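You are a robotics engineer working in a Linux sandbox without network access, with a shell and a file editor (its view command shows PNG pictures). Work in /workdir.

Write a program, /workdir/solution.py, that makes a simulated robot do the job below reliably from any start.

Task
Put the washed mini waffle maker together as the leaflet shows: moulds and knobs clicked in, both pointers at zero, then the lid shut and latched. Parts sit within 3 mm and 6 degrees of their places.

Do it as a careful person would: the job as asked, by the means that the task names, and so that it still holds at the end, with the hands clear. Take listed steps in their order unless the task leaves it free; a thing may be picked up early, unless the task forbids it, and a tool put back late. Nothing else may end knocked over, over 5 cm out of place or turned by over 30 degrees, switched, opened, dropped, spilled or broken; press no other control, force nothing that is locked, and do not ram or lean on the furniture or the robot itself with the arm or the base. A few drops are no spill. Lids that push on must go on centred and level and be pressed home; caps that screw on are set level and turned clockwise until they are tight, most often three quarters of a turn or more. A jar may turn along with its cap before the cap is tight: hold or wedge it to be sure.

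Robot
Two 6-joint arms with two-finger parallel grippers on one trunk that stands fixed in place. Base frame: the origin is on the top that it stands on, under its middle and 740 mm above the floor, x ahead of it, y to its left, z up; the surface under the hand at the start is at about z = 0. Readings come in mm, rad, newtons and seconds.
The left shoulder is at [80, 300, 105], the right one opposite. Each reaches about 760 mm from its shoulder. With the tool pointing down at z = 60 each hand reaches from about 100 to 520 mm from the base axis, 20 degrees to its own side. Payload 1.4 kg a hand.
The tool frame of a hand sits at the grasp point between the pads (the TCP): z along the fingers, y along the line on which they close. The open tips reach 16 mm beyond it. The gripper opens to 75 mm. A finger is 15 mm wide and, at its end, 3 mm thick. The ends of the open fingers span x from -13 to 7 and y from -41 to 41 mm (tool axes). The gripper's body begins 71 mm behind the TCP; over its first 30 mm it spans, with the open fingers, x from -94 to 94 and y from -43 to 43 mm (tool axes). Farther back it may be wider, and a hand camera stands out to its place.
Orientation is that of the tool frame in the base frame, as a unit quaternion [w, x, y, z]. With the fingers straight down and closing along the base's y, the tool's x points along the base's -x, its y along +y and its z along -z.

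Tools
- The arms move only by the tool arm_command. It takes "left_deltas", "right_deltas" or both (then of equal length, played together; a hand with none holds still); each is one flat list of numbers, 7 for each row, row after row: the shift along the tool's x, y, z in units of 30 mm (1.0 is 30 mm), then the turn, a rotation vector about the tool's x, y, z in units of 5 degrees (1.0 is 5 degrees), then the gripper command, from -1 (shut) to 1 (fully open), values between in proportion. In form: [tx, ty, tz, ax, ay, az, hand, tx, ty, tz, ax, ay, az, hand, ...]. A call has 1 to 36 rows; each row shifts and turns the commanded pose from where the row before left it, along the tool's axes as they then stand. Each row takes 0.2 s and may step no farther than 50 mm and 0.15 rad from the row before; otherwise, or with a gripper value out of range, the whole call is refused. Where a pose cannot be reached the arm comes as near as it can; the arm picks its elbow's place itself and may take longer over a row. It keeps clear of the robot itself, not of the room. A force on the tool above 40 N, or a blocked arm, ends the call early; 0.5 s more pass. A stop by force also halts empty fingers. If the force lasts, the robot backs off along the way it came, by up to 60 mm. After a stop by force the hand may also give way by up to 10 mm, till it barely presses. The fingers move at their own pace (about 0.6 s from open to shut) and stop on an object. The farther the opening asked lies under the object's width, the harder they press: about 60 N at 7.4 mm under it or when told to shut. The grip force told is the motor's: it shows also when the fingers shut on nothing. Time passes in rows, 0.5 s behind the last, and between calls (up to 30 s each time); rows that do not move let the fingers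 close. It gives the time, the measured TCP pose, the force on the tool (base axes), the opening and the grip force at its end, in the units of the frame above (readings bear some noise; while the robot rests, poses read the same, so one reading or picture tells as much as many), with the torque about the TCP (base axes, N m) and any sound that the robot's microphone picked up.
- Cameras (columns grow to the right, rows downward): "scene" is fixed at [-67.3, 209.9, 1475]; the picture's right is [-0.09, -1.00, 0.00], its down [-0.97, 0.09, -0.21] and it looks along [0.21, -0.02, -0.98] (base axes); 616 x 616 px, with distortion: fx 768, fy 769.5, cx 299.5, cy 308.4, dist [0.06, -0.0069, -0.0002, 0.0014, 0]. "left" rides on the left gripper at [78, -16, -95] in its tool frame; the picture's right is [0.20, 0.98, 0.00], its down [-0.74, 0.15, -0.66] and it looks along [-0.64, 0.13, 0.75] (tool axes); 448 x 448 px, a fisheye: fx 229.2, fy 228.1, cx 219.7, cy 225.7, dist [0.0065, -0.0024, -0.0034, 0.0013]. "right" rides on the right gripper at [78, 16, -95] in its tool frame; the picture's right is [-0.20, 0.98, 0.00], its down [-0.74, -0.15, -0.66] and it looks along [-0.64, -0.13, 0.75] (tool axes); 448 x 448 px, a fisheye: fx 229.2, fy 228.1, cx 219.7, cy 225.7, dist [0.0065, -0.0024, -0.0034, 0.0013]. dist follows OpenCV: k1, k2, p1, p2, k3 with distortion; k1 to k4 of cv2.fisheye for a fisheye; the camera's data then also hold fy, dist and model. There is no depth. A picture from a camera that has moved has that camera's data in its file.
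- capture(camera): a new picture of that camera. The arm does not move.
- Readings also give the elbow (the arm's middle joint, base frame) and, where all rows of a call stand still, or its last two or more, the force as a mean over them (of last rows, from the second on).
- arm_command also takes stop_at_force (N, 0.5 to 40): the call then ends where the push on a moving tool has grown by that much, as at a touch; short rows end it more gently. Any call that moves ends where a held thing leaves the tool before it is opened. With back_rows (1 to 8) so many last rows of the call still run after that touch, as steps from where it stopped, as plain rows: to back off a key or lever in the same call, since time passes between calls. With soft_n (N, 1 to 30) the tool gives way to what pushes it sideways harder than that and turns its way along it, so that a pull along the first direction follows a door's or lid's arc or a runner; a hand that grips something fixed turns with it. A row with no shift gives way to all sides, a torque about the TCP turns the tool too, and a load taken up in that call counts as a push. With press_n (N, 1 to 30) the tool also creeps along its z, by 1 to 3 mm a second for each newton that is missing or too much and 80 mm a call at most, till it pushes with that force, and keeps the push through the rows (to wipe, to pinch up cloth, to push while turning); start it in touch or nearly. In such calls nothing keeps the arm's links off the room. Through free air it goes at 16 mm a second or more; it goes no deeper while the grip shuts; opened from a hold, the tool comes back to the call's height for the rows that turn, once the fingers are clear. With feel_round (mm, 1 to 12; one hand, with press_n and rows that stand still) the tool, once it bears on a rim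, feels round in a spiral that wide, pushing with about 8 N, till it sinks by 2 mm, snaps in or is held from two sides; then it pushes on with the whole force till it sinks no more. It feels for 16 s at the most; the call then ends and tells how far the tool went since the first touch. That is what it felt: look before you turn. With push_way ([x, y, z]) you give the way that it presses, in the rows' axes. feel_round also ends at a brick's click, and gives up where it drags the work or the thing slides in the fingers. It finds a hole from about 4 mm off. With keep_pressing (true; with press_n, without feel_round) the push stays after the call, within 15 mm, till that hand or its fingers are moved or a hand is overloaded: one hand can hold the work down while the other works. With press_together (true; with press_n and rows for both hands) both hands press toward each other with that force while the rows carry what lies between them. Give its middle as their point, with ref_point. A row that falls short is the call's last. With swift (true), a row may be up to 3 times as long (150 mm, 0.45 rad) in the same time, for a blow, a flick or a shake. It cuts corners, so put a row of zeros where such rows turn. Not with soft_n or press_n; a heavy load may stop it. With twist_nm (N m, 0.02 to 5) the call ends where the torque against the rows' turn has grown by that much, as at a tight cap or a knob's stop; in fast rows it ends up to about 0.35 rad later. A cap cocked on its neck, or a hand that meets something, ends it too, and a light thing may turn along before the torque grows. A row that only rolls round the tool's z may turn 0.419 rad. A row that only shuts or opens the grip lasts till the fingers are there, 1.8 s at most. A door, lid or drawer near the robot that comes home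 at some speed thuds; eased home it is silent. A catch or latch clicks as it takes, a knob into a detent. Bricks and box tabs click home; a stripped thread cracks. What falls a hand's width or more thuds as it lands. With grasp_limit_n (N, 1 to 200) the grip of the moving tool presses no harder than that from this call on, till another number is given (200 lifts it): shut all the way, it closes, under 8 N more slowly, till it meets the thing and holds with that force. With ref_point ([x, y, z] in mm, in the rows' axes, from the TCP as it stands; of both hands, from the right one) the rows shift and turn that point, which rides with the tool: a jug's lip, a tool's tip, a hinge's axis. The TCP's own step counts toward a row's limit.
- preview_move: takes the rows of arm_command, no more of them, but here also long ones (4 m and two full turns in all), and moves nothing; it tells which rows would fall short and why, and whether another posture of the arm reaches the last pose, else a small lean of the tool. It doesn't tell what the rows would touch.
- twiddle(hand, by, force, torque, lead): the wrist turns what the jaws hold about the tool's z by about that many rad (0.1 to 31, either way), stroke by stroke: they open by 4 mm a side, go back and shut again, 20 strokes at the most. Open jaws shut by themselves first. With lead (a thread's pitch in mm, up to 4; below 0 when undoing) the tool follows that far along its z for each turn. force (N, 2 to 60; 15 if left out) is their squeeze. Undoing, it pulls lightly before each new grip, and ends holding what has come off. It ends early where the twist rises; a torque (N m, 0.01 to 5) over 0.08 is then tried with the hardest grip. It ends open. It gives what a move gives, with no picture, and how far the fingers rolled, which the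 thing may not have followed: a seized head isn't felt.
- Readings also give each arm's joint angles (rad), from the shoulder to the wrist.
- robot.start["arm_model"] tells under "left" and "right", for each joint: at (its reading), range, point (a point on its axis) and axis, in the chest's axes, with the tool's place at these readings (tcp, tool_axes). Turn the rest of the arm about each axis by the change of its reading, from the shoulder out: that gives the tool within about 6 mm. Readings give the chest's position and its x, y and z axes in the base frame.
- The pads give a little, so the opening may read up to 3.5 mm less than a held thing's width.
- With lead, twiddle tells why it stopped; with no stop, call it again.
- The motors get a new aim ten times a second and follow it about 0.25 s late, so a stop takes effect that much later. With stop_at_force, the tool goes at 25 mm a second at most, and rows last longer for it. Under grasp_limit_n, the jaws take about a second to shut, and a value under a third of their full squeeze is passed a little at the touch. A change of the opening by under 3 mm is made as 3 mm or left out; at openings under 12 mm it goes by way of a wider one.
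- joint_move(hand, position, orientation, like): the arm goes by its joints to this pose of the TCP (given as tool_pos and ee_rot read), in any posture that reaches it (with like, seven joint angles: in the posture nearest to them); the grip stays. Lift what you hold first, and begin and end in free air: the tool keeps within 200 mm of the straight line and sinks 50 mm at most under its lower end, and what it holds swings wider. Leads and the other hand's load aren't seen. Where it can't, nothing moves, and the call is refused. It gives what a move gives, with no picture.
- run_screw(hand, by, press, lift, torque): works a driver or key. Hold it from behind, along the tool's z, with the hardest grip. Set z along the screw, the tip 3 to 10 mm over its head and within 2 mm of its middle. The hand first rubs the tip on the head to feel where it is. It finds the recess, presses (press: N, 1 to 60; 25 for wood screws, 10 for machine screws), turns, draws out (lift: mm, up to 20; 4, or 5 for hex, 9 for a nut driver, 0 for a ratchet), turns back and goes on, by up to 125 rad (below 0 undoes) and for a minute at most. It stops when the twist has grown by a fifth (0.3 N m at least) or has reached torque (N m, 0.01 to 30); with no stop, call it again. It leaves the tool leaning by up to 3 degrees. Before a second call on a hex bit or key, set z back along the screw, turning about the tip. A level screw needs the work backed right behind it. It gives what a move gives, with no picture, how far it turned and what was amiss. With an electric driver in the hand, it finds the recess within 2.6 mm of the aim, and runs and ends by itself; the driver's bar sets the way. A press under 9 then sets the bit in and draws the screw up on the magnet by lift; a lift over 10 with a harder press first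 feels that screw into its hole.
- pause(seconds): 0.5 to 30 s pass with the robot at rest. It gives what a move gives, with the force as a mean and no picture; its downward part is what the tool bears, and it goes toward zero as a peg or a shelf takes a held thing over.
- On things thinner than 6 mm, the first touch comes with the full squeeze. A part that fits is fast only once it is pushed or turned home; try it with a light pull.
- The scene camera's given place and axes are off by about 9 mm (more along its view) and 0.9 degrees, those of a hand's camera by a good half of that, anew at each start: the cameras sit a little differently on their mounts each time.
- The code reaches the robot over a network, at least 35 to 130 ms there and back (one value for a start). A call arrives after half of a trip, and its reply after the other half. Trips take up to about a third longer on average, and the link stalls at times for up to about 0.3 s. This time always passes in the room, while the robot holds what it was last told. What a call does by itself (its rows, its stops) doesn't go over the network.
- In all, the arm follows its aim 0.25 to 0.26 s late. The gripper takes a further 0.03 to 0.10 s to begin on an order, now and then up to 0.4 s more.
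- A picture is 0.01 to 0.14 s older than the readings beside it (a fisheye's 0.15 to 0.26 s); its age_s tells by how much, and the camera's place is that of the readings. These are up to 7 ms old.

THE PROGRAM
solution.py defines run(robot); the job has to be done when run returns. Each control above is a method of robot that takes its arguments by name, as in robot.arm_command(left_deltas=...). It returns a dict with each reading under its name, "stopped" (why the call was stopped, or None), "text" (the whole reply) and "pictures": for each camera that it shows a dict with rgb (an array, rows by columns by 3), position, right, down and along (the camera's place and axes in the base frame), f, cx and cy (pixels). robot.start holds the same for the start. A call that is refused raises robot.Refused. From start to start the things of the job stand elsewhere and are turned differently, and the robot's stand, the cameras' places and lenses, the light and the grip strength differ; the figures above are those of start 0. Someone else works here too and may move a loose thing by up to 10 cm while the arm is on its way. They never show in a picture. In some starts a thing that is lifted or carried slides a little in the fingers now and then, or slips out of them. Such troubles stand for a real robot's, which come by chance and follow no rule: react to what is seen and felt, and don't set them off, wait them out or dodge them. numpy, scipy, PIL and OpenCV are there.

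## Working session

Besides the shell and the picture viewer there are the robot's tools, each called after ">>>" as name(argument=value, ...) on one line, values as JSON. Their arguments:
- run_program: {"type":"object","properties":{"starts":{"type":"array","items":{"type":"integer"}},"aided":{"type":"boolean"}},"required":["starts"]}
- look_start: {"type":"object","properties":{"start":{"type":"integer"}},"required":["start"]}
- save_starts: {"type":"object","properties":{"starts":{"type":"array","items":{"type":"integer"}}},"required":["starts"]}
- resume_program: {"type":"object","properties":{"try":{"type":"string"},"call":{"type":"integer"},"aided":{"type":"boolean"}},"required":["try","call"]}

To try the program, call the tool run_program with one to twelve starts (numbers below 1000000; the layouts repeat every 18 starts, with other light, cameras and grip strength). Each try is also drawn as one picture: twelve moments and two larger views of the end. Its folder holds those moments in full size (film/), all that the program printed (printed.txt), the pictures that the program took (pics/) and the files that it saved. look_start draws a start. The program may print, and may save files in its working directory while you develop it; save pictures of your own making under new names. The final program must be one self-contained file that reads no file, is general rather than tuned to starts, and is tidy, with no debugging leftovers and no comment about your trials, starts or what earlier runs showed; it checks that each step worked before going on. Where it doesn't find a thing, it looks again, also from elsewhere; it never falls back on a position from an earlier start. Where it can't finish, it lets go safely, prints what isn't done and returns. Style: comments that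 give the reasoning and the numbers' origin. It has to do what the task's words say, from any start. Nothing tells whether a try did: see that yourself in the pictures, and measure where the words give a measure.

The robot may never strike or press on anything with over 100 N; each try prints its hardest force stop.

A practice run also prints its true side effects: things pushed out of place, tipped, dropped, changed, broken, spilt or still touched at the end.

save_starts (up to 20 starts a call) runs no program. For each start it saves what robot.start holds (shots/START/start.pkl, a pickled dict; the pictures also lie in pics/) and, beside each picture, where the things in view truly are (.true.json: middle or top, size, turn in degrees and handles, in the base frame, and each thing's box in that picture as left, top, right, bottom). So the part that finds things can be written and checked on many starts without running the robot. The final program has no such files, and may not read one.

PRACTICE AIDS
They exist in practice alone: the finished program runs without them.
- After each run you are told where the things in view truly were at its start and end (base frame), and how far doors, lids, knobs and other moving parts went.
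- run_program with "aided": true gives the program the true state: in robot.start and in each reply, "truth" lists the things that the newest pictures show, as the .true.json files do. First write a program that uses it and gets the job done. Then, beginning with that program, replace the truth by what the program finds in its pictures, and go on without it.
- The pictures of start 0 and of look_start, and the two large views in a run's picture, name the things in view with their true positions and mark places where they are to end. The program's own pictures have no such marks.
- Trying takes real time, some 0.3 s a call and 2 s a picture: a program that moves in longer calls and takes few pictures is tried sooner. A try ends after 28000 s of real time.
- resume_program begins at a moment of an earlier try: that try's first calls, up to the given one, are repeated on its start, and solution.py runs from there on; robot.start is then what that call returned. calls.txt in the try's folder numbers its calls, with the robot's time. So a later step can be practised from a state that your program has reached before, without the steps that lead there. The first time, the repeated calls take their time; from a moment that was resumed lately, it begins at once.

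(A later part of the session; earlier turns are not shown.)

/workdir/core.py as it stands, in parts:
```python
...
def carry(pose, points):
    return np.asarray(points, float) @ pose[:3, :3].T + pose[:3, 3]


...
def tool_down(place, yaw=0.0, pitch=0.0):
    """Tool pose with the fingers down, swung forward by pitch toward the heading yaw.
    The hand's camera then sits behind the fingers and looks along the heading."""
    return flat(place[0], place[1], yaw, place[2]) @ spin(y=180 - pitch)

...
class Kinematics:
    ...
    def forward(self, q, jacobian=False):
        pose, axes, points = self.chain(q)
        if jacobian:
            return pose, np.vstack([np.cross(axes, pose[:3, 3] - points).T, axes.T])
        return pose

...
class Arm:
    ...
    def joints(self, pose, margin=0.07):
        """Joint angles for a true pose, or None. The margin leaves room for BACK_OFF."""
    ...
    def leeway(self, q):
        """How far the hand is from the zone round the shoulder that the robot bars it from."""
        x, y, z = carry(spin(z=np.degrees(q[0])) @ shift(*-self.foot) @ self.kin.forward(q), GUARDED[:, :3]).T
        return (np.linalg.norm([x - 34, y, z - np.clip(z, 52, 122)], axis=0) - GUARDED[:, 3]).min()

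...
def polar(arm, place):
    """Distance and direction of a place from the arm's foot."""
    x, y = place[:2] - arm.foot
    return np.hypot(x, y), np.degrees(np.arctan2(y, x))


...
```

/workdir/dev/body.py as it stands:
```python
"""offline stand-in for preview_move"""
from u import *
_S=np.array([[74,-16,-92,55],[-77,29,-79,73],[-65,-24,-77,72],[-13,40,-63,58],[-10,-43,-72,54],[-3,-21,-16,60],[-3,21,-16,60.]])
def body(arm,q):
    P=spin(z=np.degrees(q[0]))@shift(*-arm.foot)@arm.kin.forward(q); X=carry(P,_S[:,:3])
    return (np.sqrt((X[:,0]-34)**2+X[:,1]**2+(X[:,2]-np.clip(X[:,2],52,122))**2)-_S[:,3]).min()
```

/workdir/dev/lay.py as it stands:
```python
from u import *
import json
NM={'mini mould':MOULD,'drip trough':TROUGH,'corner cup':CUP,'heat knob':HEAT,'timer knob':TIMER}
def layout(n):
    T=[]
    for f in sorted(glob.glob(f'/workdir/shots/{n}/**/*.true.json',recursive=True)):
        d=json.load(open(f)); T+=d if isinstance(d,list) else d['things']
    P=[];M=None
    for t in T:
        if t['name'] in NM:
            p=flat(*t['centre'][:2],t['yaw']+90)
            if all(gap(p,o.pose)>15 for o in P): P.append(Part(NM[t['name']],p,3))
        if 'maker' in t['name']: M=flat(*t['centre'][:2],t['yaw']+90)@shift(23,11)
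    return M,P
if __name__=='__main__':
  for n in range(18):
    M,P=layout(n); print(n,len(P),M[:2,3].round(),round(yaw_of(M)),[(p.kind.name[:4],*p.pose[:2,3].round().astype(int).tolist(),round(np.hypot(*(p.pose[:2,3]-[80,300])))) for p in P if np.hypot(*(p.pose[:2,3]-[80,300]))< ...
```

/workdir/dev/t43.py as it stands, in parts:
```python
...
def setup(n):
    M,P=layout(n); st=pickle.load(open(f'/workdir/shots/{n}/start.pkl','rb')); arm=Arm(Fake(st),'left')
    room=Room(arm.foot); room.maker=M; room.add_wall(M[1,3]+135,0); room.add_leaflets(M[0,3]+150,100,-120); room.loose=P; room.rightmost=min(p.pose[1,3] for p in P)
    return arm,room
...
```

```bash
cd /workdir && cat src/40_maker.py src/50_parts.py
```

```text
# --------------------------------------------------------------------------- the maker
# Its frame: origin on the table under the middle of the base's four mould seats, x away from the
# panel, y away from the lid. The sizes were measured from pictures of it.

FLOOR = 37.0                # height of the plates, on which the parts sit
RIM = 3.0                   # height of the rims round the seats
LID_SEATS = shift(0.5, -183.3, -0.8)
HINGE = shift(0, -91.7, 51)
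LATCH = shift(-116.5, 0, 46.5)      # the hinge of the latch's flap, which lies open toward -x
HINGE_BLOCKS = solid(np.eye(4), (-90, 98), (-105, -78), (20, 56))
LEAN = 28.0                 # the leaflets' lean from upright
CORNERS = [(1, 1), (1, -1), (-1, 1), (-1, -1)]


def seat_marks():
    """The walls of the seats' rims, which show as dark lines."""
    z = FLOOR + RIM / 2
    mould = np.vstack([rectangle(27.35, 27.35, z, -1, LINE), rectangle(30.05, 30.05, z, 1, LINE)])
    cup = np.vstack([circle(13.4, z, -1, LINE, 14), circle(15.9, z, 1, LINE, 14)])
    trough = np.vstack([rectangle(11.35, 34.45, z, -1, LINE), rectangle(14.0, 37.05, z, 1, LINE)])
    return np.vstack([moved(shift(35 * x, 35 * y), mould) for x, y in CORNERS] +
                     [moved(LID_SEATS @ shift(35 * x, 35 * y), mould) for x, y in CORNERS] +
                     [moved(shift(84 * x, 57.8 * y), cup) for x, y in CORNERS] +
                     [moved(shift(84 * x), trough) for x in (1, -1)])


SEAT_MARKS = seat_marks()


def maker_sight(view, pose, seated=(), held=None):
    """The marks of the open maker that a view should show: the rims, and the tops of the seated parts."""
    local = inv(pose) @ view.camera
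    eye = local[:3, 3]
    solids = [HINGE_BLOCKS] + ([held.solid(inv(pose) @ view.arm.model(view.q), 2)] if held else [])
    parts = [part.solid(grow=1) for part in seated]
    # A wall shows as a line only if it is about half a pixel wide or more.
    wide = facing(SEAT_MARKS, eye) * RIM * view.focal[0] / np.linalg.norm(SEAT_MARKS[:, :3] - eye, axis=1)
    groups = [(SEAT_MARKS[wide > 0.55], parts)]
    for i, part in enumerate(seated):
        marks = part.kind.marks(carry(inv(part.pose), eye))
        groups.append((moved(part.pose, marks[marks[:, 2] > 5]), parts[:i] + parts[i + 1:]))
    marks = np.vstack([marks[~hidden(np.array(solids + others), eye, marks[:, :3])] for marks, others in groups])
    return view, view.camera, marks[view.shows(local, marks[:, :3])]


def plan_view(view, camera, centre, half, z, step):
    """Pixels of the points of a level square grid; rows run along x, columns along y."""
    offsets = np.arange(-half, half + step / 2, step)
    x, y = np.meshgrid(centre[0] + offsets, centre[1] + offsets, indexing="ij")
    points = np.stack([x, y, np.full_like(x, z)], -1)
    return points, view.project(camera, points)


def search_maker(view, seated=(), held=None):
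    """Find the maker anywhere in a view: match the pattern of its rims, seen from above, then fit."""
    step, half = 2.0, 380
    points, pixels = plan_view(view, view.camera, view.arm.model(view.q)[:2, 3], half, FLOOR, step)
    log = np.log(view.gray + 10)
    lines = np.clip(cv2.morphologyEx(cv2.GaussianBlur(log, (0, 0), 0.7), cv2.MORPH_BLACKHAT, np.ones((5, 5))), 0, 0.25)
    seen = view.shows(view.camera, points)
    plan = view.sample(cv2.GaussianBlur(lines, (0, 0), 0.7), pixels, cv2.INTER_LINEAR) * seen
    weight = cv2.GaussianBlur(seen.astype(np.float32), (0, 0), 6) + 1e-3
    plan = cv2.GaussianBlur((plan - cv2.GaussianBlur(plan, (0, 0), 6) / weight) * seen, (0, 0), 1.5)
    middle, size, guesses = shift(y=-88), 100, []
    for yaw in range(-30, 31, 3):
        for scale in (0.93, 1.0, 1.07):     # the camera's height is not yet known well
            cells = np.round(carry(spin(z=yaw) @ inv(middle), SEAT_MARKS[:, :3]) * scale / step).astype(int) + size
            pattern = np.zeros((2 * size + 1,) * 2, np.float32)
            np.add.at(pattern, (cells[:, 0], cells[:, 1]), 1)
            score = cv2.matchTemplate(plan, pattern, cv2.TM_CCORR)
            i, j = np.unravel_index(score.argmax(), score.shape)
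            eye = view.camera[:3, 3]
            x, y, z = eye + (points[i + size, j + size] - eye) / scale
            guesses.append((score[i, j], flat(x, y, yaw, z - FLOOR) @ inv(middle)))
    guesses.sort(key=lambda guess: -guess[0])
    fits = [Fit(lambda pose: [maker_sight(view, pose, seated, held)], guess, (20, 20, 20, 5, 5, 5),
                (10, 6, 4, 3, 2, 2))
            for _, guess in guesses[:12]]
    return max(fits, key=lambda fit: fit.count)


def calibrate_arm(arm, sightings):
    """Joint offsets, lean of the base and the maker's place from (joint angles, camera pose in the
    maker's frame) pairs. The maker stands level on the table, which fixes heights and tilts."""
    foot = shift(*arm.foot)
    # Spread of the unknowns: six joints and two leans (rad), the base's height (mm).
    spread = np.array([0.01, 0.03, 0.03, 0.03, 0.03, 0.08, 0.015, 0.015, 3.0])

    def misses(values):
        arm.offsets = values[:6]
        arm.base = foot @ from_six(np.r_[0, 0, values[8], values[6:8], 0]) @ inv(foot)
        maker = flat(*values[9:])
        errors = [to_six(inv(maker @ camera @ inv(arm.mount)) @ arm.model(q)) for q, camera in sightings]
        return np.r_[(np.array(errors) / [0.7, 0.7, 0.7, 0.004, 0.004, 0.004]).ravel(), values[:9] / spread]

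    q, camera = sightings[0]
    first = arm.model(q) @ arm.mount @ inv(camera)
    best = least_squares(misses, np.r_[np.zeros(9), first[:2, 3], yaw_of(first)], loss="soft_l1",
                         x_scale=np.r_[spread, 5, 5, 1])
    return flat(*best.x[9:]), np.sqrt(np.mean(misses(best.x) ** 2))


def find_wall(views, maker):
    """The side wall's foot as a line y = y0 + slope * x: a step from the bright table to the duller
    wall that lies in the same place in all views, unlike the arm's shadows."""
    nearest = carry(maker, [[104, 77, 0], [-151, 77, 0]])[:, 1].max()
    xs, ys = np.arange(40.0, 500.0, 6.0), np.arange(nearest - 40, nearest + 200, 2.0)
    best = (0.0, nearest + 15, 0.0)
    for slope in np.arange(-0.08, 0.081, 0.01):
        x, y = np.meshgrid(xs, ys, indexing="ij")
        points = np.stack([x, y + slope * (x - maker[0, 3]), np.zeros_like(x)], -1)
        total, count = np.zeros(len(ys)), np.full(len(ys), 25.0)
        for view in views:
            eye = view.camera[:3, 3]
            over = carry(inv(maker), points + (eye - points) * (FLOOR + 8) / eye[2])
            seen = view.shows(view.camera, points) & (np.linalg.norm(points - eye, axis=2) < 2 * eye[2])
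            seen &= (over[..., 1] > 82) | (over[..., 0] < -156)
            light = view.sample(np.log(view.gray + 10), view.project(view.camera, points), cv2.INTER_LINEAR)
            step = -gaussian_filter1d(light, 1.0, order=1)
            total += (np.clip(step, -0.04, 0.04) * seen).sum(0)
            count += seen.sum(0)
        score = total / count * (ys > nearest)
        best = max(best, (score.max(), ys[score.argmax()], slope))
    return best


def find_leaflets(views, maker, wall):
    """The leaflets behind the work: x of their foot, and y of both sides of the gap between them.
    Their plane is the one on which the views' prints agree; the gap is the dull stretch in it."""
    views = [view for view in views if view.camera[0, 2] > 0.2]
    lights = [np.log(view.gray + 10) for view in views]
    inks = [np.clip(cv2.GaussianBlur(light, (0, 0), 1.5) - cv2.GaussianBlur(light, (0, 0), 6), -0.2, 0.2)
            for light in lights]

    def stack(images, x, ys, ups):
        y, up = np.meshgrid(ys, ups)
        points = carry(shift(x) @ spin(y=LEAN), np.stack([0 * y, y, up], -1))
        seen = np.array([view.shows(view.camera, points) & (np.linalg.norm(points - view.camera[:3, 3], axis=2) < 420)
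                         for view in views])
        return seen * np.array([view.sample(image, view.project(view.camera, points), cv2.INTER_LINEAR)
                                for view, image in zip(views, images)]), seen.sum(0)

    def agreement(x):
        ink, count = stack(inks, x, np.arange(wall - 500, wall, 3.0), np.arange(0, 300, 3.0))
        own = (ink ** 2).sum(0)
        return ((ink.sum(0) ** 2 - own) / np.maximum(count - 1, 1)).sum() / ((own * (count > 1)).sum() + 10)

    rough = max(maker[0, 3] + np.arange(100, 290, 8.0), key=agreement)
    x = max(rough + np.arange(-6, 7, 3.0), key=agreement)
    ys = np.arange(wall - 300, wall - 850, -3.0)
    light, count = stack(lights, x, ys, np.arange(90, 260, 3.0))
    light, seen = light.sum(0) / np.maximum(count, 1), (count > 0).sum(0) > 5
    paper = np.array([np.percentile(column[rows > 0], 80) for column, rows in zip(light.T[seen], count.T[seen])])
    dull = np.r_[0, np.cumsum(np.mean(np.percentile(paper, (20, 80))) - paper)]
    first, last = np.unravel_index(np.triu(dull - dull[:, None]).argmax(), (len(dull),) * 2)
    return x, ys[seen][first], ys[seen][last - 1]



# --------------------------------------------------------------------------- the parts
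# A part's frame: origin in the middle of its underside, z up. A trough is long in y, and a knob's
# pointer lies along x, so that each part is in place when it has its seat's frame.

MOULD_FOOT = np.vstack([rectangle(26.8, 26.8, 0, 1, BRIGHTER, 6.5, 6)] +
                       [moved(spin(z=turn) @ shift(20.3, 20.3), circle(6.5, 0, 1, BRIGHTER, 8)[:2])
                        for turn in range(0, 360, 90)])
MOULD_TOP = moved(shift(z=14), MOULD_FOOT)
MOULD_HOLLOW = circle(24.8, 14, 1, BRIGHTER, 36)
MOULD_STUDS = np.vstack([moved(shift(x, y), rectangle(2.2, 2.2, 11.9, 1, DARKER, 0.5))
                         for x in (-18, -6, 6, 18) for y in (-18, -6, 6, 18) if abs(x) + abs(y) < 30])
TROUGH_MOUTH, TROUGH_FOOT = rectangle(9.85, 32.95, 15, 1, BRIGHTER, 3, 4), rectangle(10.7, 33.7, 0, 1, BRIGHTER, 4, 4)
CUP_MOUTH = circle(11.75, 16, 1, BRIGHTER, 24)
KNOB_TOP, KNOB_FOOT = circle(13.15, 17.1, 1, EITHER, 24), circle(13.5, 0, 1, EITHER, 24)
KNOB_POINTER = np.vstack([edge((1.5, 1.45 * s, 18.2), (12, 1.45 * s, 18.2), (0, s, 0), BRIGHTER, 2.5)
                          for s in (1, -1)])


def mould_marks(eye):
    """A mould is darker than what is round it, and its hollow is darker than its top. From afar the
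    studs' tops show only against their near sides."""
    top, wall = MOULD_TOP.copy(), facing(MOULD_TOP, eye)
    top[wall > 0, 9] = EITHER
    studs = (facing(MOULD_STUDS, eye) > 0.25) | (np.linalg.norm(eye) < 210)
    return np.vstack([top[(wall < 0) | (wall > 0.2)], MOULD_FOOT[wall > 0.05], MOULD_HOLLOW, MOULD_STUDS[studs]])


def trough_marks(eye):
    """A trough's walls are dull, but its steel floor may mirror the lamp behind the near rim."""
    mouth = TROUGH_MOUTH.copy()
    mouth[facing(mouth, eye) > 0.1, 9] = EITHER
    return np.vstack([mouth, TROUGH_FOOT[facing(TROUGH_FOOT, eye) > 0.25]])


def knob_marks(eye):
    return np.vstack([KNOB_TOP, KNOB_FOOT[facing(KNOB_FOOT, eye) > 0.2], KNOB_POINTER])


class Kind:
    """A kind of part: half its size in plan, its height, the turn after which it looks the same
    (0 if round), its marks as seen from an eye, and whether it clicks into its seat."""

    def __init__(self, name, half, height, period, marks, clicks):
        self.name, self.half, self.height, self.period = name, np.array(half), height, period
        self.marks, self.clicks = marks, clicks
        self.round = period in (0, 360)
        self.rounding = half[0] if self.round else 3.0
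        # The others are of steel 1.1 mm thick, whose rim may mirror something dark and so widen the mouth.
        self.rims = (0.0,) if clicks else (0.0, 1.1)


MOULD = Kind("mould", (27, 27), 14, 90, mould_marks, True)
TROUGH = Kind("drip trough", (11, 34), 15, 180, trough_marks, False)
CUP = Kind("corner cup", (13, 13), 16, 0, lambda eye: CUP_MOUTH, False)
HEAT = Kind("heat knob", (13.5, 13.5), 18, 360, knob_marks, True)
TIMER = Kind("timer knob", (13.5, 13.5), 18, 360, knob_marks, True)
RIM_LINES = {TROUGH: rectangle(10.4, 33.4, 15, 1, LINE, 2, 2), CUP: circle(12.4, 16, 1, LINE, 48)}

SURE = 0.55                 # a part's weight from half its marks at 170 mm, or all at 340 mm


class Part:
    """A part at a pose; its weight says how well it has been seen there, its peak how well at the best."""

    def __init__(self, kind, pose, weight=0.0):
        self.kind, self.pose, self.weight, self.peak = kind, pose, weight, weight

    @property
    def on_maker(self):
        return self.pose[2, 3] > 20

    def solid(self, base=np.eye(4), grow=0.0):
        x, y = self.kind.half + grow
        return solid(base @ self.pose, (-x, x), (-y, y), (0, self.kind.height + grow), self.kind.rounding + grow)

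    def outline(self):
        """Points round its underside."""
        if self.kind.round:
            return carry(self.pose, circle(self.kind.half[0], 0, 1, 0, 12)[:, :3])
        return carry(self.pose, rectangle(*self.kind.half, 0, 1, 0, -1, 7)[:, :3])


def part_sight(view, camera, kind, pose, solids=(), rim=0.0):
    local = inv(pose) @ camera
    marks = kind.marks(local[:3, 3]).copy()
    marks[:, :3] += rim * marks[:, 6:9] * (marks[:, 2:3] > 5)
    return view, camera, marks[view.shows(local, marks[:, :3]) & ~hidden(solids, camera[:3, 3], carry(pose, marks[:, :3]))]


def fit_part(view, kind, guess, solids=(), reaches=(5, 3, 2, 2), sink=1.5):
    """Fit a part that stands level; sink is the doubt (mm) about the height that it stands at."""
    camera = view.camera
    spread = (8, 8, sink, 0.3, 0.3, 10 if kind.period else 0.1)
    return max((Fit(lambda pose: [part_sight(view, camera, kind, pose, solids, rim)], guess, spread, reaches)
                for rim in kind.rims), key=lambda fit: fit.count)


def lies(kind):
    """The ways in which a steel part may lie, in its seat's frame: first flat in it; then off to a side,
    with one edge up on the rim; and farther off, flat on the rim, which stands 4 mm over the seat's floor."""
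    poses = [np.eye(4)]
    for heading in range(0, 360, 30 if kind.round else 90):
        span = 2 * kind.half[int(heading % 180 == 90)]
        ways = [shift(off, 0, 2) @ spin(y=-np.degrees(4.3 / (span - off))) for off in (1.2, 2.2, 3.2)]
        poses += [spin(z=heading) @ way @ spin(z=-heading) for way in ways + [shift(off, 0, 4) for off in (4, 5.5, 7)]]
    return np.array(poses)


def rim_light(view, camera, kind, poses):
    """How well a steel part's rim shows where each of the poses has it (0 to 1), and what share of it
    is in view. It is a bright line or, worth less, a step where something brighter lies behind it.
    The picture may be off by a pixel as a whole."""
    ring = moved(poses[0], RIM_LINES[kind])
    seen = view.shows(camera, ring[:, :3])
    if not seen.any():
        return np.zeros(len(poses)), 0.0
    here, ahead = (view.project(camera, ring[seen, :3] + step * ring[seen, 3:6]) for step in (0, 0.1))
    across = (ahead - here)[:, ::-1] * [-1, 1]
    across /= np.linalg.norm(across, axis=1, keepdims=True)
    pixels = view.project(camera, np.array([carry(pose, RIM_LINES[kind][seen, :3]) for pose in poses]))
    light, scores = np.log(view.gray + 10), []
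    for jitter in itertools.product(np.linspace(-1, 1, 5), repeat=2):
        at = {off: view.sample(light, pixels + jitter + off * across, cv2.INTER_LINEAR)
              for off in (-3, -1.5, -1, 0, 1, 1.5, 3)}
        line = at[0] - np.maximum(at[-1.5], at[1.5])
        step = np.abs(at[1] - at[-1]) - np.maximum(np.abs(at[3] - at[1]), np.abs(at[-3] - at[-1]))
        scores.append(np.maximum(np.tanh(line / 0.1), 0.6 * np.tanh(step / 0.15)).clip(0).mean(1))
    return np.max(scores, 0), seen.mean()


def colours(view, camera, pose, points):
    return view.sample(view.rgb, view.project(camera, carry(pose, points))[None], cv2.INTER_LINEAR)[0].astype(float)


def pointer_of(view, camera, pose):
    """Direction of the darkest ray on a knob's top, how much darker it is than the rays 40 degrees to
    its sides, and how rough the rest of the top is (both as logarithms). Glare and the edges of
    shadows are too soft to count as rough."""
    angles = np.arange(0, 360, 5)
    rays = np.array([[r * np.cos(a), r * np.sin(a), 18] for a in np.radians(angles) for r in (4, 6, 8, 10)])
    light = np.log(colours(view, camera, pose, rays).max(1) + 10).reshape(len(angles), -1)
    dark = np.sort(np.minimum(np.roll(light, 8, 0), np.roll(light, -8, 0)) - light, 1)[:, :3].mean(1)
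    rough = np.abs(light - (np.roll(light, 4, 0) + np.roll(light, -4, 0)) / 2)
    best = angles[dark.argmax()]
    return wrap(best), dark.max(), rough[np.abs(wrap(angles - best)) > 60].mean()


def confirm(view, kind, guess, solids):
    """The part that a candidate really is, or None. Colours are taken against the surroundings,
    so that the light and the camera's cast drop out."""
    camera, (x, y), grid = view.camera, kind.half, np.linspace(-0.6, 0.6, 5)
    outer = np.log(colours(view, camera, guess, rectangle(x + 7, y + 7, kind.height / 2, 1, 0, 4, 5)[:, :3]) + 5)

    def tints(points):
        return np.log(colours(view, camera, guess, points) + 5) - np.percentile(outer, 70, axis=0)

    on_table = guess[2, 3] < 10
    if kind is TIMER:
        turn, dark, rough = pointer_of(view, camera, guess)
        if dark < 0.12 or rough > 0.08:
            return None
        # Glare whitens the middle of the top; its edge is over 0.7 redder than blue if orange, under 0.2 if white.
        warmth = np.percentile(tints(circle(11.5, 17.5, 1, 0, 24)[:, :3]) @ [1, 0, -1], 80)
        kind, guess = HEAT if warmth > 0.4 else TIMER, guess @ spin(z=turn)
    else:
        inner = tints([[a * x, b * y, kind.height] for a in grid for b in grid])
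        tint = np.median(inner, 0)
        if abs(tint[0] - tint[2]) > 0.3 or (kind is MOULD and on_table and tint.mean() > -0.5):
            return None
        if kind is CUP and inner.mean(1).std() < 0.15:      # bright steel always shows a glint
            return None
    fit = fit_part(view, kind, guess, solids, sink=1.5 if kind is TROUGH and on_table else 3)
    whole = len(kind.marks(carry(inv(fit.pose), camera[:3, 3])))
    if fit.share < (0.68 if kind is CUP else 0.55) or fit.count < (0.4 if kind.round else 0.45) * whole:
        return None
    if kind is TROUGH:      # any two long edges look like its sides, so both ends have to show
        for side in (1, -1):
            end = fit.marks[side * fit.marks[:, 7] > 0.5]
            if not len(end) or (view.find_edges(inv(fit.pose) @ camera, end, 4)[2] > 0.04).sum() < 3:
                return None
    if kind.period == 360:
        turn, dark, rough = pointer_of(view, camera, fit.pose)
        if abs(turn) > 12 or dark < 0.3 or rough > 0.035:
            return None
    distance = np.linalg.norm(fit.pose[:3, 3] - camera[:3, 3])
    return Part(kind, flat(*fit.pose[:2, 3], yaw_of(fit.pose), fit.pose[2, 3]), (fit.count / whole * 250 / distance) ** 2)


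def find_parts(view, solids, z=0.0):
    """The parts that a view shows upright at height z. Large ones come first, since their details
    resemble small ones."""
    eye, parts, taken = view.camera[:3, 3], [], []
    order = [MOULD, TIMER, TROUGH, CUP]
    for kind, guess, _ in sorted(candidates(view, z), key=lambda found: (order.index(found[0]), -found[2])):
        top = carry(guess, [[0, 0, kind.height]])
        if hidden(np.array(taken), eye, top)[0] or hidden(solids, eye, Part(kind, guess).outline() + [0, 0, 15]).mean() > 0.6:
            continue
        part = confirm(view, kind, guess, solids)
        if part:
            parts.append(part)
            taken.append(part.solid(grow=8))
    return parts


def candidates(view, z=0.0):
    """Places where the edges seen from above resemble a part: (kind, pose, score)."""
    camera, step, fields = view.camera, 1.5, []
    for level in (z, z + 15):       # the parts' feet and their tops
        points, pixels = plan_view(view, camera, camera[:2, 3], 1.7 * (camera[2, 3] - z - 15), level, step)
        gx, gy = np.gradient(cv2.GaussianBlur(view.sample(np.log(view.gray + 10), pixels, cv2.INTER_LINEAR), (0, 0), 0.7))
        # Every clear edge counts alike, however strong: shadows and glints change contrast a lot.
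        fields.append(np.array([gx, gy]) * view.shows(camera, points) / (np.hypot(gx, gy) + 0.025))
    feet, tops = fields
    toward = (camera[:2, 3] - points[..., :2]).astype(np.float32)

    def match(images, marks, values):
        """Mean over the marks of the images times the marks' values, for each place in the plan."""
        cells = np.round(marks[:, :2] / step).astype(int)
        reach, score = np.abs(cells).max(), 0
        for image, weights in zip(images, values):
            pattern = np.zeros((2 * reach + 1,) * 2, np.float32)
            np.add.at(pattern, tuple(cells.T + reach), weights / len(marks))
            score = score + cv2.filter2D(image, -1, pattern)
        return score

    def dark_top(marks):
        return match(tops, marks, marks[:, 6:8].T)

    def any_top(marks):
        """With the edges' angles doubled, it is all one which side is brighter."""
        def doubled(x, y):
            return np.array([x * x - y * y, 2 * x * y]) / (np.hypot(x, y) + 1e-6)
        return match(doubled(*tops), marks, doubled(*marks[:, 6:8].T))

    def silhouette(marks):
        """The outline of a dull box is its foot on the near sides and its top on the far ones."""
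        score = 0
        for normal in np.unique(marks[:, 6:8], axis=0).astype(np.float32):
            side, field = marks[marks[:, 6:8] @ normal > 0.9], np.where(toward @ normal > 0, feet, tops)
            score = score + match([field[0] * normal[0] + field[1] * normal[1]], side, [len(side) / len(marks)])
        return score

    shapes = [(MOULD, 10, np.vstack([rectangle(27, 27, 0, 1, 0, 5, 1.5), circle(24.2, 0, 1, 0, 100)]), dark_top, 0.3),
              (TROUGH, 6, rectangle(10.5, 33.5, 0, 1, 0, 2, 1.5), silhouette, 0.6),
              (CUP, 1, circle(12.1, 0, 1, 0, 100), dark_top, 0.45), (TIMER, 360, circle(13.3, 0, 1, 0, 100), any_top, 0.3)]
    found = []
    for kind, turn, outline, score, least in shapes:
        yaws = range(0, max(kind.period, 1), turn)
        scores = [score(moved(spin(z=yaw), outline)) for yaw in yaws]
        best, which = np.max(scores, 0), np.argmax(scores, 0)
        for i, j in np.argwhere((best > least) & (best == cv2.dilate(best, np.ones((13, 13))))):
            found.append((kind, flat(*points[i, j, :2], yaws[which[i, j]], z), best[i, j]))
    return found
```

```bash
cd /workdir && cat dev/h.py dev/x3.py dev/w.py dev/ed.py dev/build.py; cat dev/t81.py dev/t90.py dev/t62.py
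```

```text
"""dev harness: records pictures, notes and resumable states"""
import sys,pickle,time,traceback,inspect; sys.path.insert(0,'/workdir')
import core
from core import *
np.set_printoptions(precision=1,suppress=True,linewidth=200)
Part.peak=1.0; Arm.snags=[]
def getkind(n): return {k.name:k for k in (MOULD,TROUGH,CUP,HEAT,TIMER)}[n]
Kind.__reduce__=lambda s:(getkind,(s.name,))
SEEN=set()
class Count:
    def __init__(s,r,n=0): s.r=r; s.n=n; s.start=r.start; s.Refused=r.Refused; s.truth=None
    def __getattr__(s,k):
        f=getattr(s.r,k)
        def g(**a):
            s.n+=1; out=f(**a)
            if out.get('truth'): s.truth=out['truth']
            if k=='capture': s.pic=out['pictures'][a['camera']]
            if out.get('stopped'): note('  STOP',out['stopped'][:120])
            h=[l for l in out['text'].split('\n') if 'heard' in l and 'snap' not in l]
            if h: note('  SOUND',h)
            odd=[l for l in out['text'].split('\n') if l and ':' not in l[:26] and l[:20] not in SEEN]
            for l in odd: SEEN.add(l[:20]); note('  TEXT',k,l[:200])
            return out
        return g
LOG=[]; NOTES=open('notes.txt','w'); J=None
def fmt(w): return '%.2f'%w if isinstance(w,(float,np.floating)) else ('('+' '.join(map(fmt,w))+')' if isinstance(w,tuple) else str(w))
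def note(*w): print(J.arm.robot.n if J else 0,'p%d'%(len(LOG)-1),*map(fmt,w),file=NOTES,flush=True)
core.note=note
def state(j):
    r=j.arm.robot; j.arm.robot=None; rep=j.arm.reply; j.arm.reply={k:v for k,v in rep.items() if k!='pictures'}
    try: return pickle.dumps(j)
    finally: j.arm.robot=r
_look=Arm.look
def look(s):
    v=_look(s); LOG.append((inspect.stack()[1].function+'<'+inspect.stack()[2].function,s.robot.pic,state(J),s.robot.truth)); return v
Arm.look=look
def mark(j,tag):
    open('s%d.pkl'%j.arm.robot.n,'wb').write(state(j)); note('STATE',tag,'t',j.arm.reply.get('t'))
def start(robot,resume=None):
    global J
    if resume:
        J=pickle.load(open('/workdir/runs/%s/s%d.pkl'%resume,'rb')); J.arm.robot=Count(robot,resume[1])
    else: J=Job(Count(robot))
    return J
def session(robot,body,resume=None):
    j=start(robot,resume); t0=time.time()
    try: body(j)
    except Exception: print(traceback.format_exc()[-700:])
    pickle.dump(LOG,open('log.pkl','wb')); print('real %.0f cpu %.0f pics %d'%(time.time()-t0,time.process_time(),len(LOG)))
_inst=Job.install
def inst(j,k,*s): _inst(j,k,*s); mark(j,k.name)
Job.install=inst
def whole(j):
    try:
        if j.room.maker is None: j.explore(); mark(j,'x')
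        if not j.room.lid: j.assemble(); mark(j,'all')
        j.close(); mark(j,'closed')
        T=tool_down((0,0,0),82,50); c=carry(T,j.arm.mount[:3,3]); T=shift(*(np.array([-122,-85,125])-c))@T
        q=j.arm.joints(j.room.maker@T)
        if q is not None and clearance(j.arm,q,75,j.room.solids())>0: j.arm.opening=75; j.go(q); j.arm.look()
    except Trouble as t: print('Stopped:',t)
    j.withdraw(); print('undone',j.undone())
from h import *
def tr(j,part,tag):
    T=j.arm.robot.truth or []; T=T['things'] if isinstance(T,dict) else T
    c=(j.room.maker@part.pose)[:2,3]; P=[t for t in T if t['name']==part.kind.name and t['centre'][2]>30]
    m=[t['yaw'] for t in T if t['name']=='mini waffle maker']
    if not P: return note('  TRUE',tag,'none')
    t=min(P,key=lambda t:np.hypot(*(np.array(t['centre'][:2])-c))); note('  TRUE',tag,t['centre'],'tilt',t['tilt'],'yaw',t['yaw'],m)
_l,_r,_p=Job.lie_of,Job.reading_of,Job.put
def lie_of(j,p): o=_l(j,p); tr(j,p,'lie %s'%(None if o is None else o[:3,3])); return o
def reading_of(j,p): o=_r(j,p); tr(j,p,'reading %.1f'%o); return o
Job.lie_of,Job.reading_of=lie_of,reading_of
_a=Job.assemble
def assemble(j):
    _a(j); j.arm.robot.capture(camera='scene'); T=j.arm.robot.truth or []; T=T['things'] if isinstance(T,dict) else T
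    for t in T:
        if t['centre'][2]>25: note('  FINAL',t['name'],t['centre'],'tilt',t['tilt'],'yaw',t['yaw'])
Job.assemble=assemble
"""offline access to harness logs"""
import sys,os; sys.path.insert(0,'/workdir/dev'); os.environ.setdefault('OMP_NUM_THREADS','1')
_d=os.getcwd(); os.chdir('/tmp'); import h; os.chdir(_d)
from u import *
import core
core.note=lambda *w: print(*map(h.fmt,w))
_Part=core.Part; core.Part.peak=1.0; core.Arm.snags=[]
class Run:
    def __init__(s,name): s.L=pickle.load(open(f'/workdir/runs/{name}/log.pkl','rb')); s.name=name
    def __len__(s): return len(s.L)
    def __getitem__(s,i):
        tag,pic,st,tr=s.L[i]; j=pickle.loads(st); v=View(j.arm,pic); v.tag=tag; v.truth=tr; v.job=j; return v
def sheet(run,ix,cols=4,size=340,half=None):
    R=Run(run) if isinstance(run,str) else run; ims=[]
    for i in ix:
        v=R[i]; im=cv2.resize(draw(v,k=1),(size,size)) if half is None else crop(v,v.arm.mount,np.array([0,0,25.]),half,size)
        cv2.putText(im,'%d %s'%(i,v.tag),(3,14),0,.45,(0,255,255)); ims.append(im)
    save('/workdir/v/a.png',ims,cols)
if __name__=='__main__':
    sheet(sys.argv[1],[int(a) for a in sys.argv[5:]],int(sys.argv[2]),int(sys.argv[3]),int(sys.argv[4]) or None)
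def sub(f,*pairs):
    p='/workdir/src/'+f+('' if f.endswith('.py') else '.py'); s=open(p).read()
    for a,b in zip(pairs[::2],pairs[1::2]):
        assert s.count(a)==1,(s.count(a),a); s=s.replace(a,b)
    open(p,'w').write(s)
def between(f,a,b,new):
    p='/workdir/src/'+f+('' if f.endswith('.py') else '.py'); s=open(p).read(); i=s.index(a); k=s.index(b,i) if b else len(s); open(p,'w').write(s[:i]+new+s[k:])
import glob,sys
s=''.join(open(f).read() for f in sorted(glob.glob('/workdir/src/*.py'))).rstrip()+'\n'
open('/workdir/core.py','w').write(s)
if len(sys.argv)>1: open('/workdir/solution.py','w').write(s)
from t43 import *
import time
def work(n):
    arm,room=setup(n); out='%d: '%n; t0=time.time()
    room.wall=room.maker[1,3]+158; room.fixed=room.fixed[:3]; room.add_wall(room.wall,0); room.add_leaflets(room.maker[0,3]+150,100,-120)
    room.loose=[p for p in room.loose if p.kind is not MOULD]; room.seated=[Part(k,s) for k,s in SEATS[:8]]
    for kind,seat in SEATS[8:]:
        handle=room.maker@shift(y=-295); tried=[]; done=False
        for _ in range(6):
            parts=sorted((p for p in room.loose if p.kind is kind and p not in tried),key=lambda p:(gap(p.pose,handle)>70,abs(polar(arm,p.pose[:3,3])[0]-330)))
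            if not parts: out+='(no %s) '%kind.name[:4]; done=True; break
            p=next((p for p in parts if plan_move(arm,room,p,seat,p).grip is not None),parts[0])
            pl=plan_move(arm,room,p,seat,p)
            if pl.grip is not None: room.loose.remove(p); room.seated.append(Part(kind,pl.goal)); done=True; break
            d=plan_drag(arm,room,p,lambda t: plan_move(arm,room,t,seat,p).grip is not None); r=polar(arm,p.pose[:3,3])[0]
            if d is None:
                H=[] if room.overhangs(p) else holds(arm,room,p,True)
                s=H and free_spot(arm,room,Part(kind,inv(H[0][0])@H[0][2]),38)
                if H and s is not None: out+='%s r%.0f LIFT; '%(kind.name[:4],r); p.pose=s@inv(H[0][0])@H[0][2]
                else: out+='%s r%.0f NONE; '%(kind.name[:4],r); tried.append(p)
            else: out+='%s r%.0f drag %.0f op %.0f lean %.0f; '%(kind.name[:4],r,np.linalg.norm(d[3]),d[1],np.degrees(np.arccos(-d[0][2,2]))); p.pose=shift(*d[3])@p.pose
        if not done: out+='FAIL '; break
    return out+' t%.0f'%(time.time()-t0)
if __name__=='__main__':
    import time
    for o in mp.Pool(2).map(work,[int(a) for a in sys.argv[1:]] or range(18)): print(o)
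from w import *
np.set_printoptions(precision=2,suppress=True,linewidth=200)
R=Run('041_start96')
v=R[56]; j=v.job; arm=j.arm; room=j.room
print('q',arm.q, arm.pose[:3,3], 'limits',arm.kin.limits.T)
found=j.take_stock(v,fresh=True)
part=[p for p in room.loose if p.kind is TROUGH][0]; print(part.pose[:3,3],yaw_of(part.pose))
seat=shift(-84,0,SEAT_Z)
drag=plan_drag(arm,room,part,lambda there: plan_move(arm,room,there,seat,part).grip is not None)
pose,opening,pinch,way=drag; print(pose,opening,pinch,way)
q=arm.joints(pose,0.03); print('goal q',q,arm.leeway(q))
arm.opening=opening
def settle(q,tol,path):
    back=q+BACK_OFF
    for i,p in enumerate(path+[back,q]): print(i,p,arm.model(p)[:3,3],'lee %.0f clr %.0f'%(arm.leeway(p),clearance(arm,p,opening,room.solids())))
arm.settle=settle
j.go(arm.above(q,22),2)
pickle.dump((j,part,drag),open('/tmp/j96.pkl','wb')) if 0 else 0
from t43 import *
def work(n):
    arm,room=setup(n); out='%d: '%n
    room.wall=room.maker[1,3]+158; room.fixed=room.fixed[:3]; room.add_wall(room.wall,0); room.add_leaflets(room.maker[0,3]+150,100,-120)
    for kind,seat in SEATS[:8]:
        handle=room.maker@shift(y=-295); tried=[]; done=False
        for _ in range(8):
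            parts=sorted((p for p in room.loose if p.kind is kind and p not in tried),key=lambda p:(gap(p.pose,handle)>70,abs(polar(arm,p.pose[:3,3])[0]-330)))
            if not parts: break
            p=next((p for p in parts if plan_move(arm,room,p,seat,p).grip is not None),parts[0])
            pl=plan_move(arm,room,p,seat,p)
            if pl.grip is not None: room.loose.remove(p); room.seated.append(Part(kind,pl.goal)); done=True; break
            good=lambda t: plan_move(arm,room,t,seat,p).grip is not None
            d=plan_drag(arm,room,p,good); r=polar(arm,p.pose[:3,3])[0]
            if d is None: out+='r%.0f %s NONE; '%(r,p.pose[:2,3].round()); tried.append(p)
            else: out+='r%.0f drag %.0f lean %.0f; '%(r,np.linalg.norm(d[2]),np.degrees(np.arccos(-d[0][2,2]))); p.pose=shift(*d[2])@p.pose
        if not done: out+='FAIL '; break
    return out
if __name__=='__main__':
    for o in mp.Pool(2).map(work,range(18)): print(o)
```

```bash
cd /workdir && cp -r src src_bak_041 && python dev/t90.py 2>&1 | tail -60 | cut -c1-150; cat dev/t43.py
```

```text
q [-0.27  0.    2.12  1.23  1.55  0.1 ] [209.02 340.25  67.92] limits [[-2.58 -1.54  0.42 -1.54  0.03 -2.06]
 [ 3.02  2.06  3.05  1.54  3.11  2.06]]
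[134.6  317.62  -0.13] 2.173610949442509
[[ -0.72  -0.68  -0.1  155.4 ]
 [ -0.69   0.72   0.03 316.76]
 [  0.05   0.09  -0.99  21.25]
 [  0.     0.     0.     1.  ]] 60 False [43.77 10.47  0.  ]
goal q [-0.29 -0.38  2.56  1.01  1.61  0.57] 10.047039408741227
0 [-0.27  0.05  2.05  1.26  1.55  0.1 ] [222.69 343.96  75.  ] lee 60 clr 37
1 [-0.27  0.04  2.    1.32  1.55  0.1 ] [224.16 344.36  90.  ] lee 69 clr 52
2 [-0.27  0.03  1.95  1.38  1.55  0.1 ] [224.16 344.36 105.  ] lee 78 clr 67
3 [-0.27 -0.06  1.98  1.37  1.55  0.11] [216.63 342.   111.75] lee 72 clr 69
4 [-0.27 -0.15  2.02  1.37  1.55  0.12] [208.88 339.57 117.35] lee 65 clr 62
5 [-0.27 -0.24  2.06  1.36  1.55  0.13] [201.06 337.11 121.79] lee 59 clr 56
6 [-0.27 -0.33  2.09  1.35  1.55  0.14] [193.27 334.66 125.09] lee 53 clr 50
7 [-0.28 -0.42  2.13  1.34  1.55  0.15] [185.64 332.24 127.28] lee 47 clr 44
8 [-0.28 -0.51  2.17  1.33  1.55  0.15] [178.28 329.89 128.41] lee 42 clr 39
9 [-0.28 -0.6   2.2   1.32  1.55  0.16] [171.31 327.64 128.53] lee 34 clr 31
10 [-0.28 -0.69  2.24  1.31  1.55  0.17] [164.84 325.53 127.69] lee 26 clr 23
11 [-0.28 -0.78  2.27  1.3   1.55  0.18] [158.95 323.58 125.99] lee 19 clr 16
12 [-0.28 -0.87  2.31  1.29  1.56  0.19] [153.73 321.81 123.5 ] lee 12 clr 9
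13 [-0.28 -0.96  2.35  1.28  1.56  0.2 ] [149.28 320.26 120.32] lee 5 clr 2
14 [-0.28 -1.04  2.38  1.27  1.56  0.21] [145.65 318.94 116.55] lee -0 clr -3
15 [-0.28 -1.13  2.42  1.27  1.56  0.22] [142.9  317.88 112.31] lee -5 clr -8
16 [-0.28 -1.22  2.46  1.26  1.56  0.23] [141.08 317.08 107.7 ] lee -9 clr -12
17 [-0.27 -1.29  2.49  1.23  1.57  0.25] [144.42 317.44 105.  ] lee -7 clr -10
18 [-0.23 -1.32  2.52  1.17  1.59  0.29] [154.28 319.2  105.  ] lee 1 clr -10
19 [-0.19 -1.36  2.55  1.11  1.62  0.32] [165.12 321.23 105.  ] lee 0 clr -19
20 [-0.17 -1.38  2.59  1.04  1.65  0.34] [176.69 323.49 105.  ] lee -4 clr -23
21 [-0.16 -1.41  2.63  0.97  1.66  0.35] [188.71 325.97 105.  ] lee -6 clr -21
22 [-0.15 -1.44  2.67  0.89  1.67  0.36] [200.92 328.63 105.  ] lee -5 clr -16
23 [-0.16 -1.46  2.72  0.8   1.67  0.36] [213.01 331.44 105.  ] lee -0 clr -8
24 [-0.16 -1.49  2.77  0.72  1.67  0.36] [224.73 334.31 105.  ] lee 6 clr 3
25 [-0.26 -2.88  3.02  1.17  1.56  0.31] [226.38 335.19 105.  ] lee -6 clr -66
26 [-0.27 -2.86  3.02  1.17  1.56  0.32] [226.26 335.73 105.  ] lee -5 clr -65
27 [-0.28 -2.84  3.02  1.16  1.56  0.33] [226.14 336.28 105.  ] lee -4 clr -64
28 [-0.28 -2.83  3.02  1.15  1.56  0.34] [226.02 336.83 105.  ] lee -4 clr -62
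29 [-0.29 -2.81  3.02  1.14  1.56  0.35] [225.9  337.36 105.  ] lee -3 clr -61
30 [-0.29 -2.8   3.02  1.13  1.56  0.35] [225.78 337.86 105.  ] lee -3 clr -60
31 [-0.3  -2.78  3.02  1.12  1.56  0.36] [225.68 338.33 105.  ] lee -2 clr -58
32 [-0.3  -2.8   3.04  1.11  1.56  0.37] [230.46 339.86 105.03] lee 1 clr -60
33 [-0.3  -2.84  3.08  1.1   1.56  0.38] [239.21 342.36 105.01] lee 6 clr -63
34 [-0.3  -2.88  3.11  1.09  1.56  0.39] [248.04 344.9  105.  ] lee 12 clr -66
35 [-0.3  -2.93  3.15  1.08  1.56  0.4 ] [256.91 347.46 106.98] lee 18 clr -69
36 [-0.3  -3.02  3.19  1.07  1.56  0.41] [265.37 349.86 117.62] lee 25 clr -73
37 [-0.3  -3.1   3.22  1.06  1.56  0.42] [273.22 352.07 129.54] lee 32 clr -76
38 [-0.3  -3.19  3.26  1.06  1.56  0.43] [280.32 354.06 142.71] lee 40 clr -77
39 [-0.3  -3.28  3.29  1.05  1.56  0.44] [286.54 355.78 157.08] lee 48 clr -76
40 [-0.31 -3.37  3.33  1.04  1.56  0.45] [291.75 357.19 172.57] lee 56 clr -73
41 [-0.31 -3.46  3.37  1.03  1.56  0.46] [295.83 358.24 189.1 ] lee 64 clr -69
42 [-0.31 -3.55  3.4   1.02  1.56  0.46] [298.66 358.9  206.59] lee 73 clr -63
43 [-0.31 -3.64  3.44  1.01  1.56  0.47] [300.13 359.13 224.91] lee 82 clr -55
44 [-0.31 -3.73  3.48  1.    1.56  0.48] [300.13 358.88 243.95] lee 91 clr -46
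45 [-0.31 -3.82  3.51  0.99  1.56  0.49] [298.59 358.14 263.57] lee 100 clr -35
46 [-0.31 -3.91  3.55  0.98  1.56  0.5 ] [295.42 356.88 283.64] lee 109 clr -25
47 [-0.31 -4.    3.59  0.97  1.56  0.51] [290.55 355.05 303.99] lee 118 clr -21
48 [-0.31 -4.09  3.62  0.96  1.56  0.52] [283.93 352.65 324.48] lee 128 clr -9
49 [-0.31 -4.18  3.66  0.96  1.56  0.53] [275.52 349.66 344.94] lee 137 clr 4
50 [-0.31 -4.18  3.66  0.96  1.56  0.53] [275.52 349.66 344.94] lee 137 clr 4
51 [-0.29 -4.12  3.61  1.01  1.61  0.57] [280.79 352.71 325.17] lee 127 clr -7
from lay import *
from body import body
import multiprocessing as mp
CALLS=[0]
def setup(n):
    M,P=layout(n); st=pickle.load(open(f'/workdir/shots/{n}/start.pkl','rb')); arm=Arm(Fake(st),'left')
    room=Room(arm.foot); room.maker=M; room.add_wall(M[1,3]+135,0); room.add_leaflets(M[0,3]+150,100,-120); room.loose=P; room.rightmost=min(p.pose[1,3] for p in P)
    return arm,room
def work(n):
    arm,room=setup(n); out='%d: '%n; P=list(room.loose)
    for p in P:
        r=polar(arm,p.pose[:3,3])[0]
        if r>170 and not room.overhangs(p): continue
        seat=[s for k,s in SEATS if k is p.kind][-1 if p.kind is not CUP else 0]
        order=[MOULD,TROUGH,CUP,HEAT,TIMER]; t=time.time(); CALLS[0]=0
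        room.loose=[o for o in P if order.index(o.kind)>=order.index(p.kind)]
        pl=plan_move(arm,room,p,seat,p)
        if pl.grip is not None: out+='%s r%.0f cost %.0f (%d); '%(p.kind.name[:4],r,pl.cost,CALLS[0]); continue
        d=plan_drag(arm,room,p,lambda t: plan_move(arm,room,t,seat,p).grip is not None)
        out+='%s r%.0f %s (%d %.0fs); '%(p.kind.name[:4],r,'NONE' if d is None else 'DRAG lean %.0f op %.0f way %s'%(np.degrees(np.arccos(-d[0][2,2])),d[1],d[2][:2].round()),CALLS[0],time.time()-t)
    return out
if __name__=='__main__':
    for o in mp.Pool(2).map(work,range(18)): print(o)
```

```bash
cd /workdir && cat > dev/t96.py <<'E'
from t43 import *
np.set_printoptions(precision=2,suppress=True,linewidth=200)
arm,room=setup(0)
def above(q,height,near):
    for _ in range(4):
        pose, J = arm.kin.forward(q + arm.offsets, True)
        way = pose[:2, 3] - arm.foot
        out = way @ J[:2] / np.linalg.norm(way)
        step = np.array([0,0,-1,out[2]/out[3],0,0]) if near else np.array([0, -1, np.clip(out[1] / out[2], 0, 0.6), 0, 0, 0])
        q = q + step * height / 4 / (J[2] @ step)
    return q
for z,h in ((22,22),(60,35)):
  for r in (90,110,130,150,170,200):
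    for p in (-20,0,15):
        q=arm.joints(tool_down((60+r,300,z),0,p),0.03)
        if q is None: continue
        a,b=above(q,h,0),above(q,h,1)
        print(z,r,p,q[1:4],'lee %.0f'%arm.leeway(q),'far',a[1:4],'%.0f'%arm.leeway(a),'near',b[1:4],'%.0f'%arm.leeway(b))
for n in range(18):
    M,P=layout(n); print(n,[round(polar(arm,(M@s)[:3,3])[0]) for k,s in SEATS[-2:]],round(polar(arm,carry(M,(-141,0,0)))[0]),end='; ')
E
python dev/t96.py
```

```text
22 90 -20 [-0.07  2.45  1.11] lee -28 far [-0.67  2.59  1.11] -23 near [-0.07  2.38  1.23] -10
22 90 0 [-0.5   2.61  1.03] lee -31 far [-0.43  2.56  1.03] -38 near [-0.5   2.53  1.14] -27
22 90 15 [-0.87  2.72  1.03] lee -13 far [-1.3   2.8   1.03] -12 near [-0.87  2.63  1.12] -12
22 110 -20 [0.01 2.38 1.11] lee -12 far [-0.35  2.46  1.11] -29 near [0.01 2.3  1.23] 3
22 110 0 [-0.4   2.56  0.98] lee -39 far [-0.29  2.49  0.98] -29 near [-0.4   2.47  1.1 ] -32
22 110 15 [-0.75  2.69  0.94] lee -30 far [-1.17  2.77  0.94] -26 near [-0.75  2.6   1.03] -30
22 130 -20 [0.08 2.3  1.11] lee 6 far [-0.18  2.36  1.11] -9 near [0.08 2.23 1.23] 19
22 130 0 [-0.31  2.5   0.95] lee -28 far [-0.7   2.6   0.95] -39 near [-0.31  2.42  1.06] -21
22 130 15 [-0.63  2.65  0.86] lee -39 far [-0.56  2.59  0.86] -33 near [-0.63  2.56  0.97] -39
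22 150 -20 [0.15 2.22 1.12] lee 25 far [-0.06  2.26  1.12] 12 near [0.15 2.14 1.24] 37
22 150 0 [-0.22  2.44  0.92] lee -10 far [-0.49  2.5   0.92] -26 near [-0.22  2.35  1.04] -4
22 150 15 [-0.53  2.61  0.8 ] lee -29 far [-0.97  2.73  0.8 ] -38 near [-0.53  2.52  0.91] -28
22 170 -20 [0.22 2.13 1.14] lee 45 far [0.04 2.17 1.14] 34 near [0.22 2.06 1.26] 55
22 170 0 [-0.14  2.37  0.9 ] lee 9 far [-0.35  2.42  0.9 ] -5 near [-0.14  2.29  1.03] 14
22 170 15 [-0.42  2.56  0.75] lee -11 far [-0.7   2.63  0.75] -23 near [-0.42  2.47  0.87] -10
22 200 -20 [0.32 2.   1.17] lee 74 far [0.18 2.03 1.17] 65 near [0.32 1.92 1.29] 83
22 200 0 [-0.02  2.27  0.89] lee 38 far [-0.18  2.3   0.89] 27 near [-0.02  2.18  1.02] 43
22 200 15 [-0.28  2.47  0.69] lee 18 far [-0.47  2.52  0.69] 8 near [-0.28  2.38  0.82] 20
60 90 -20 [-0.15  2.35  1.29] lee 0 far [-0.85  2.43  1.29] -3 near [-0.15  2.23  1.46] 8
60 90 0 [-0.54  2.48  1.21] lee -16 far [-2.33  2.8   1.21] -28 near [-0.54  2.34  1.36] 2
60 90 15 [-0.86  2.57  1.17] lee -12 far [0.01 2.27 1.17] 10 near [-0.86  2.43  1.29] -2
60 110 -20 [-0.07  2.28  1.28] lee 10 far [-0.55  2.33  1.28] 6 near [-0.07  2.16  1.45] 27
60 110 0 [-0.45  2.43  1.16] lee -21 far [-1.08  2.52  1.16] -14 near [-0.45  2.29  1.31] 13
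60 110 15 [-0.76  2.54  1.1 ] lee -29 far [-0.86  2.49  1.1 ] -27 near [-0.76  2.4   1.22] -6
60 130 -20 [0.   2.21 1.28] lee 23 far [-0.37  2.25  1.28] 16 near [0.   2.09 1.45] 47
60 130 0 [-0.36  2.38  1.12] lee -14 far [-0.79  2.43  1.12] -20 near [-0.36  2.24  1.28] 18
60 130 15 [-0.66  2.51  1.03] lee -37 far [-1.24  2.6   1.03] -28 near [-0.66  2.37  1.16] -9
60 150 -20 [0.08 2.13 1.28] lee 39 far [-0.22  2.16  1.28] 32 near [0.08 2.01 1.45] 66
60 150 0 [-0.27  2.32  1.09] lee -1 far [-0.61  2.36  1.09] -10 near [-0.27  2.18  1.26] 27
60 150 15 [-0.56  2.47  0.97] lee -28 far [-0.96  2.53  0.97] -38 near [-0.56  2.33  1.12] -4
60 170 -20 [0.15 2.05 1.29] lee 56 far [-0.11  2.07  1.29] 49 near [0.15 1.93 1.46] 81
60 170 0 [-0.19  2.26  1.07] lee 16 far [-0.47  2.29  1.07] 7 near [-0.19  2.12  1.24] 39
60 170 15 [-0.47  2.43  0.92] lee -11 far [-0.78  2.47  0.92] -22 near [-0.47  2.29  1.07] 7
60 200 -20 [0.26 1.91 1.32] lee 83 far [0.05 1.94 1.32] 77 near [0.26 1.79 1.48] 104
60 200 0 [-0.07  2.16  1.06] lee 43 far [-0.3   2.18  1.06] 35 near [-0.07  2.02  1.22] 62
60 200 15 [-0.33  2.35  0.87] lee 18 far [-0.57  2.38  0.87] 8 near [-0.33  2.21  1.03] 31
0 [350, 280] 306; 1 [249, 228] 224; 2 [230, 204] 202; 3 [352, 283] 309; 4 [276, 237] 243; 5 [254, 210] 219; 6 [330, 265] 288; 7 [221, 198] 194; 8 [303, 250] 265; 9 [323, 256] 280; 10 [261, 218] 226; 11 [326, 263] 285; 12 [293, 249] 258; 13 [269, 236] 239; 14 [320, 262] 280; 15 [313, 250] 271; 16 [282, 235] 246; 17 [262, 227] 230; 
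```

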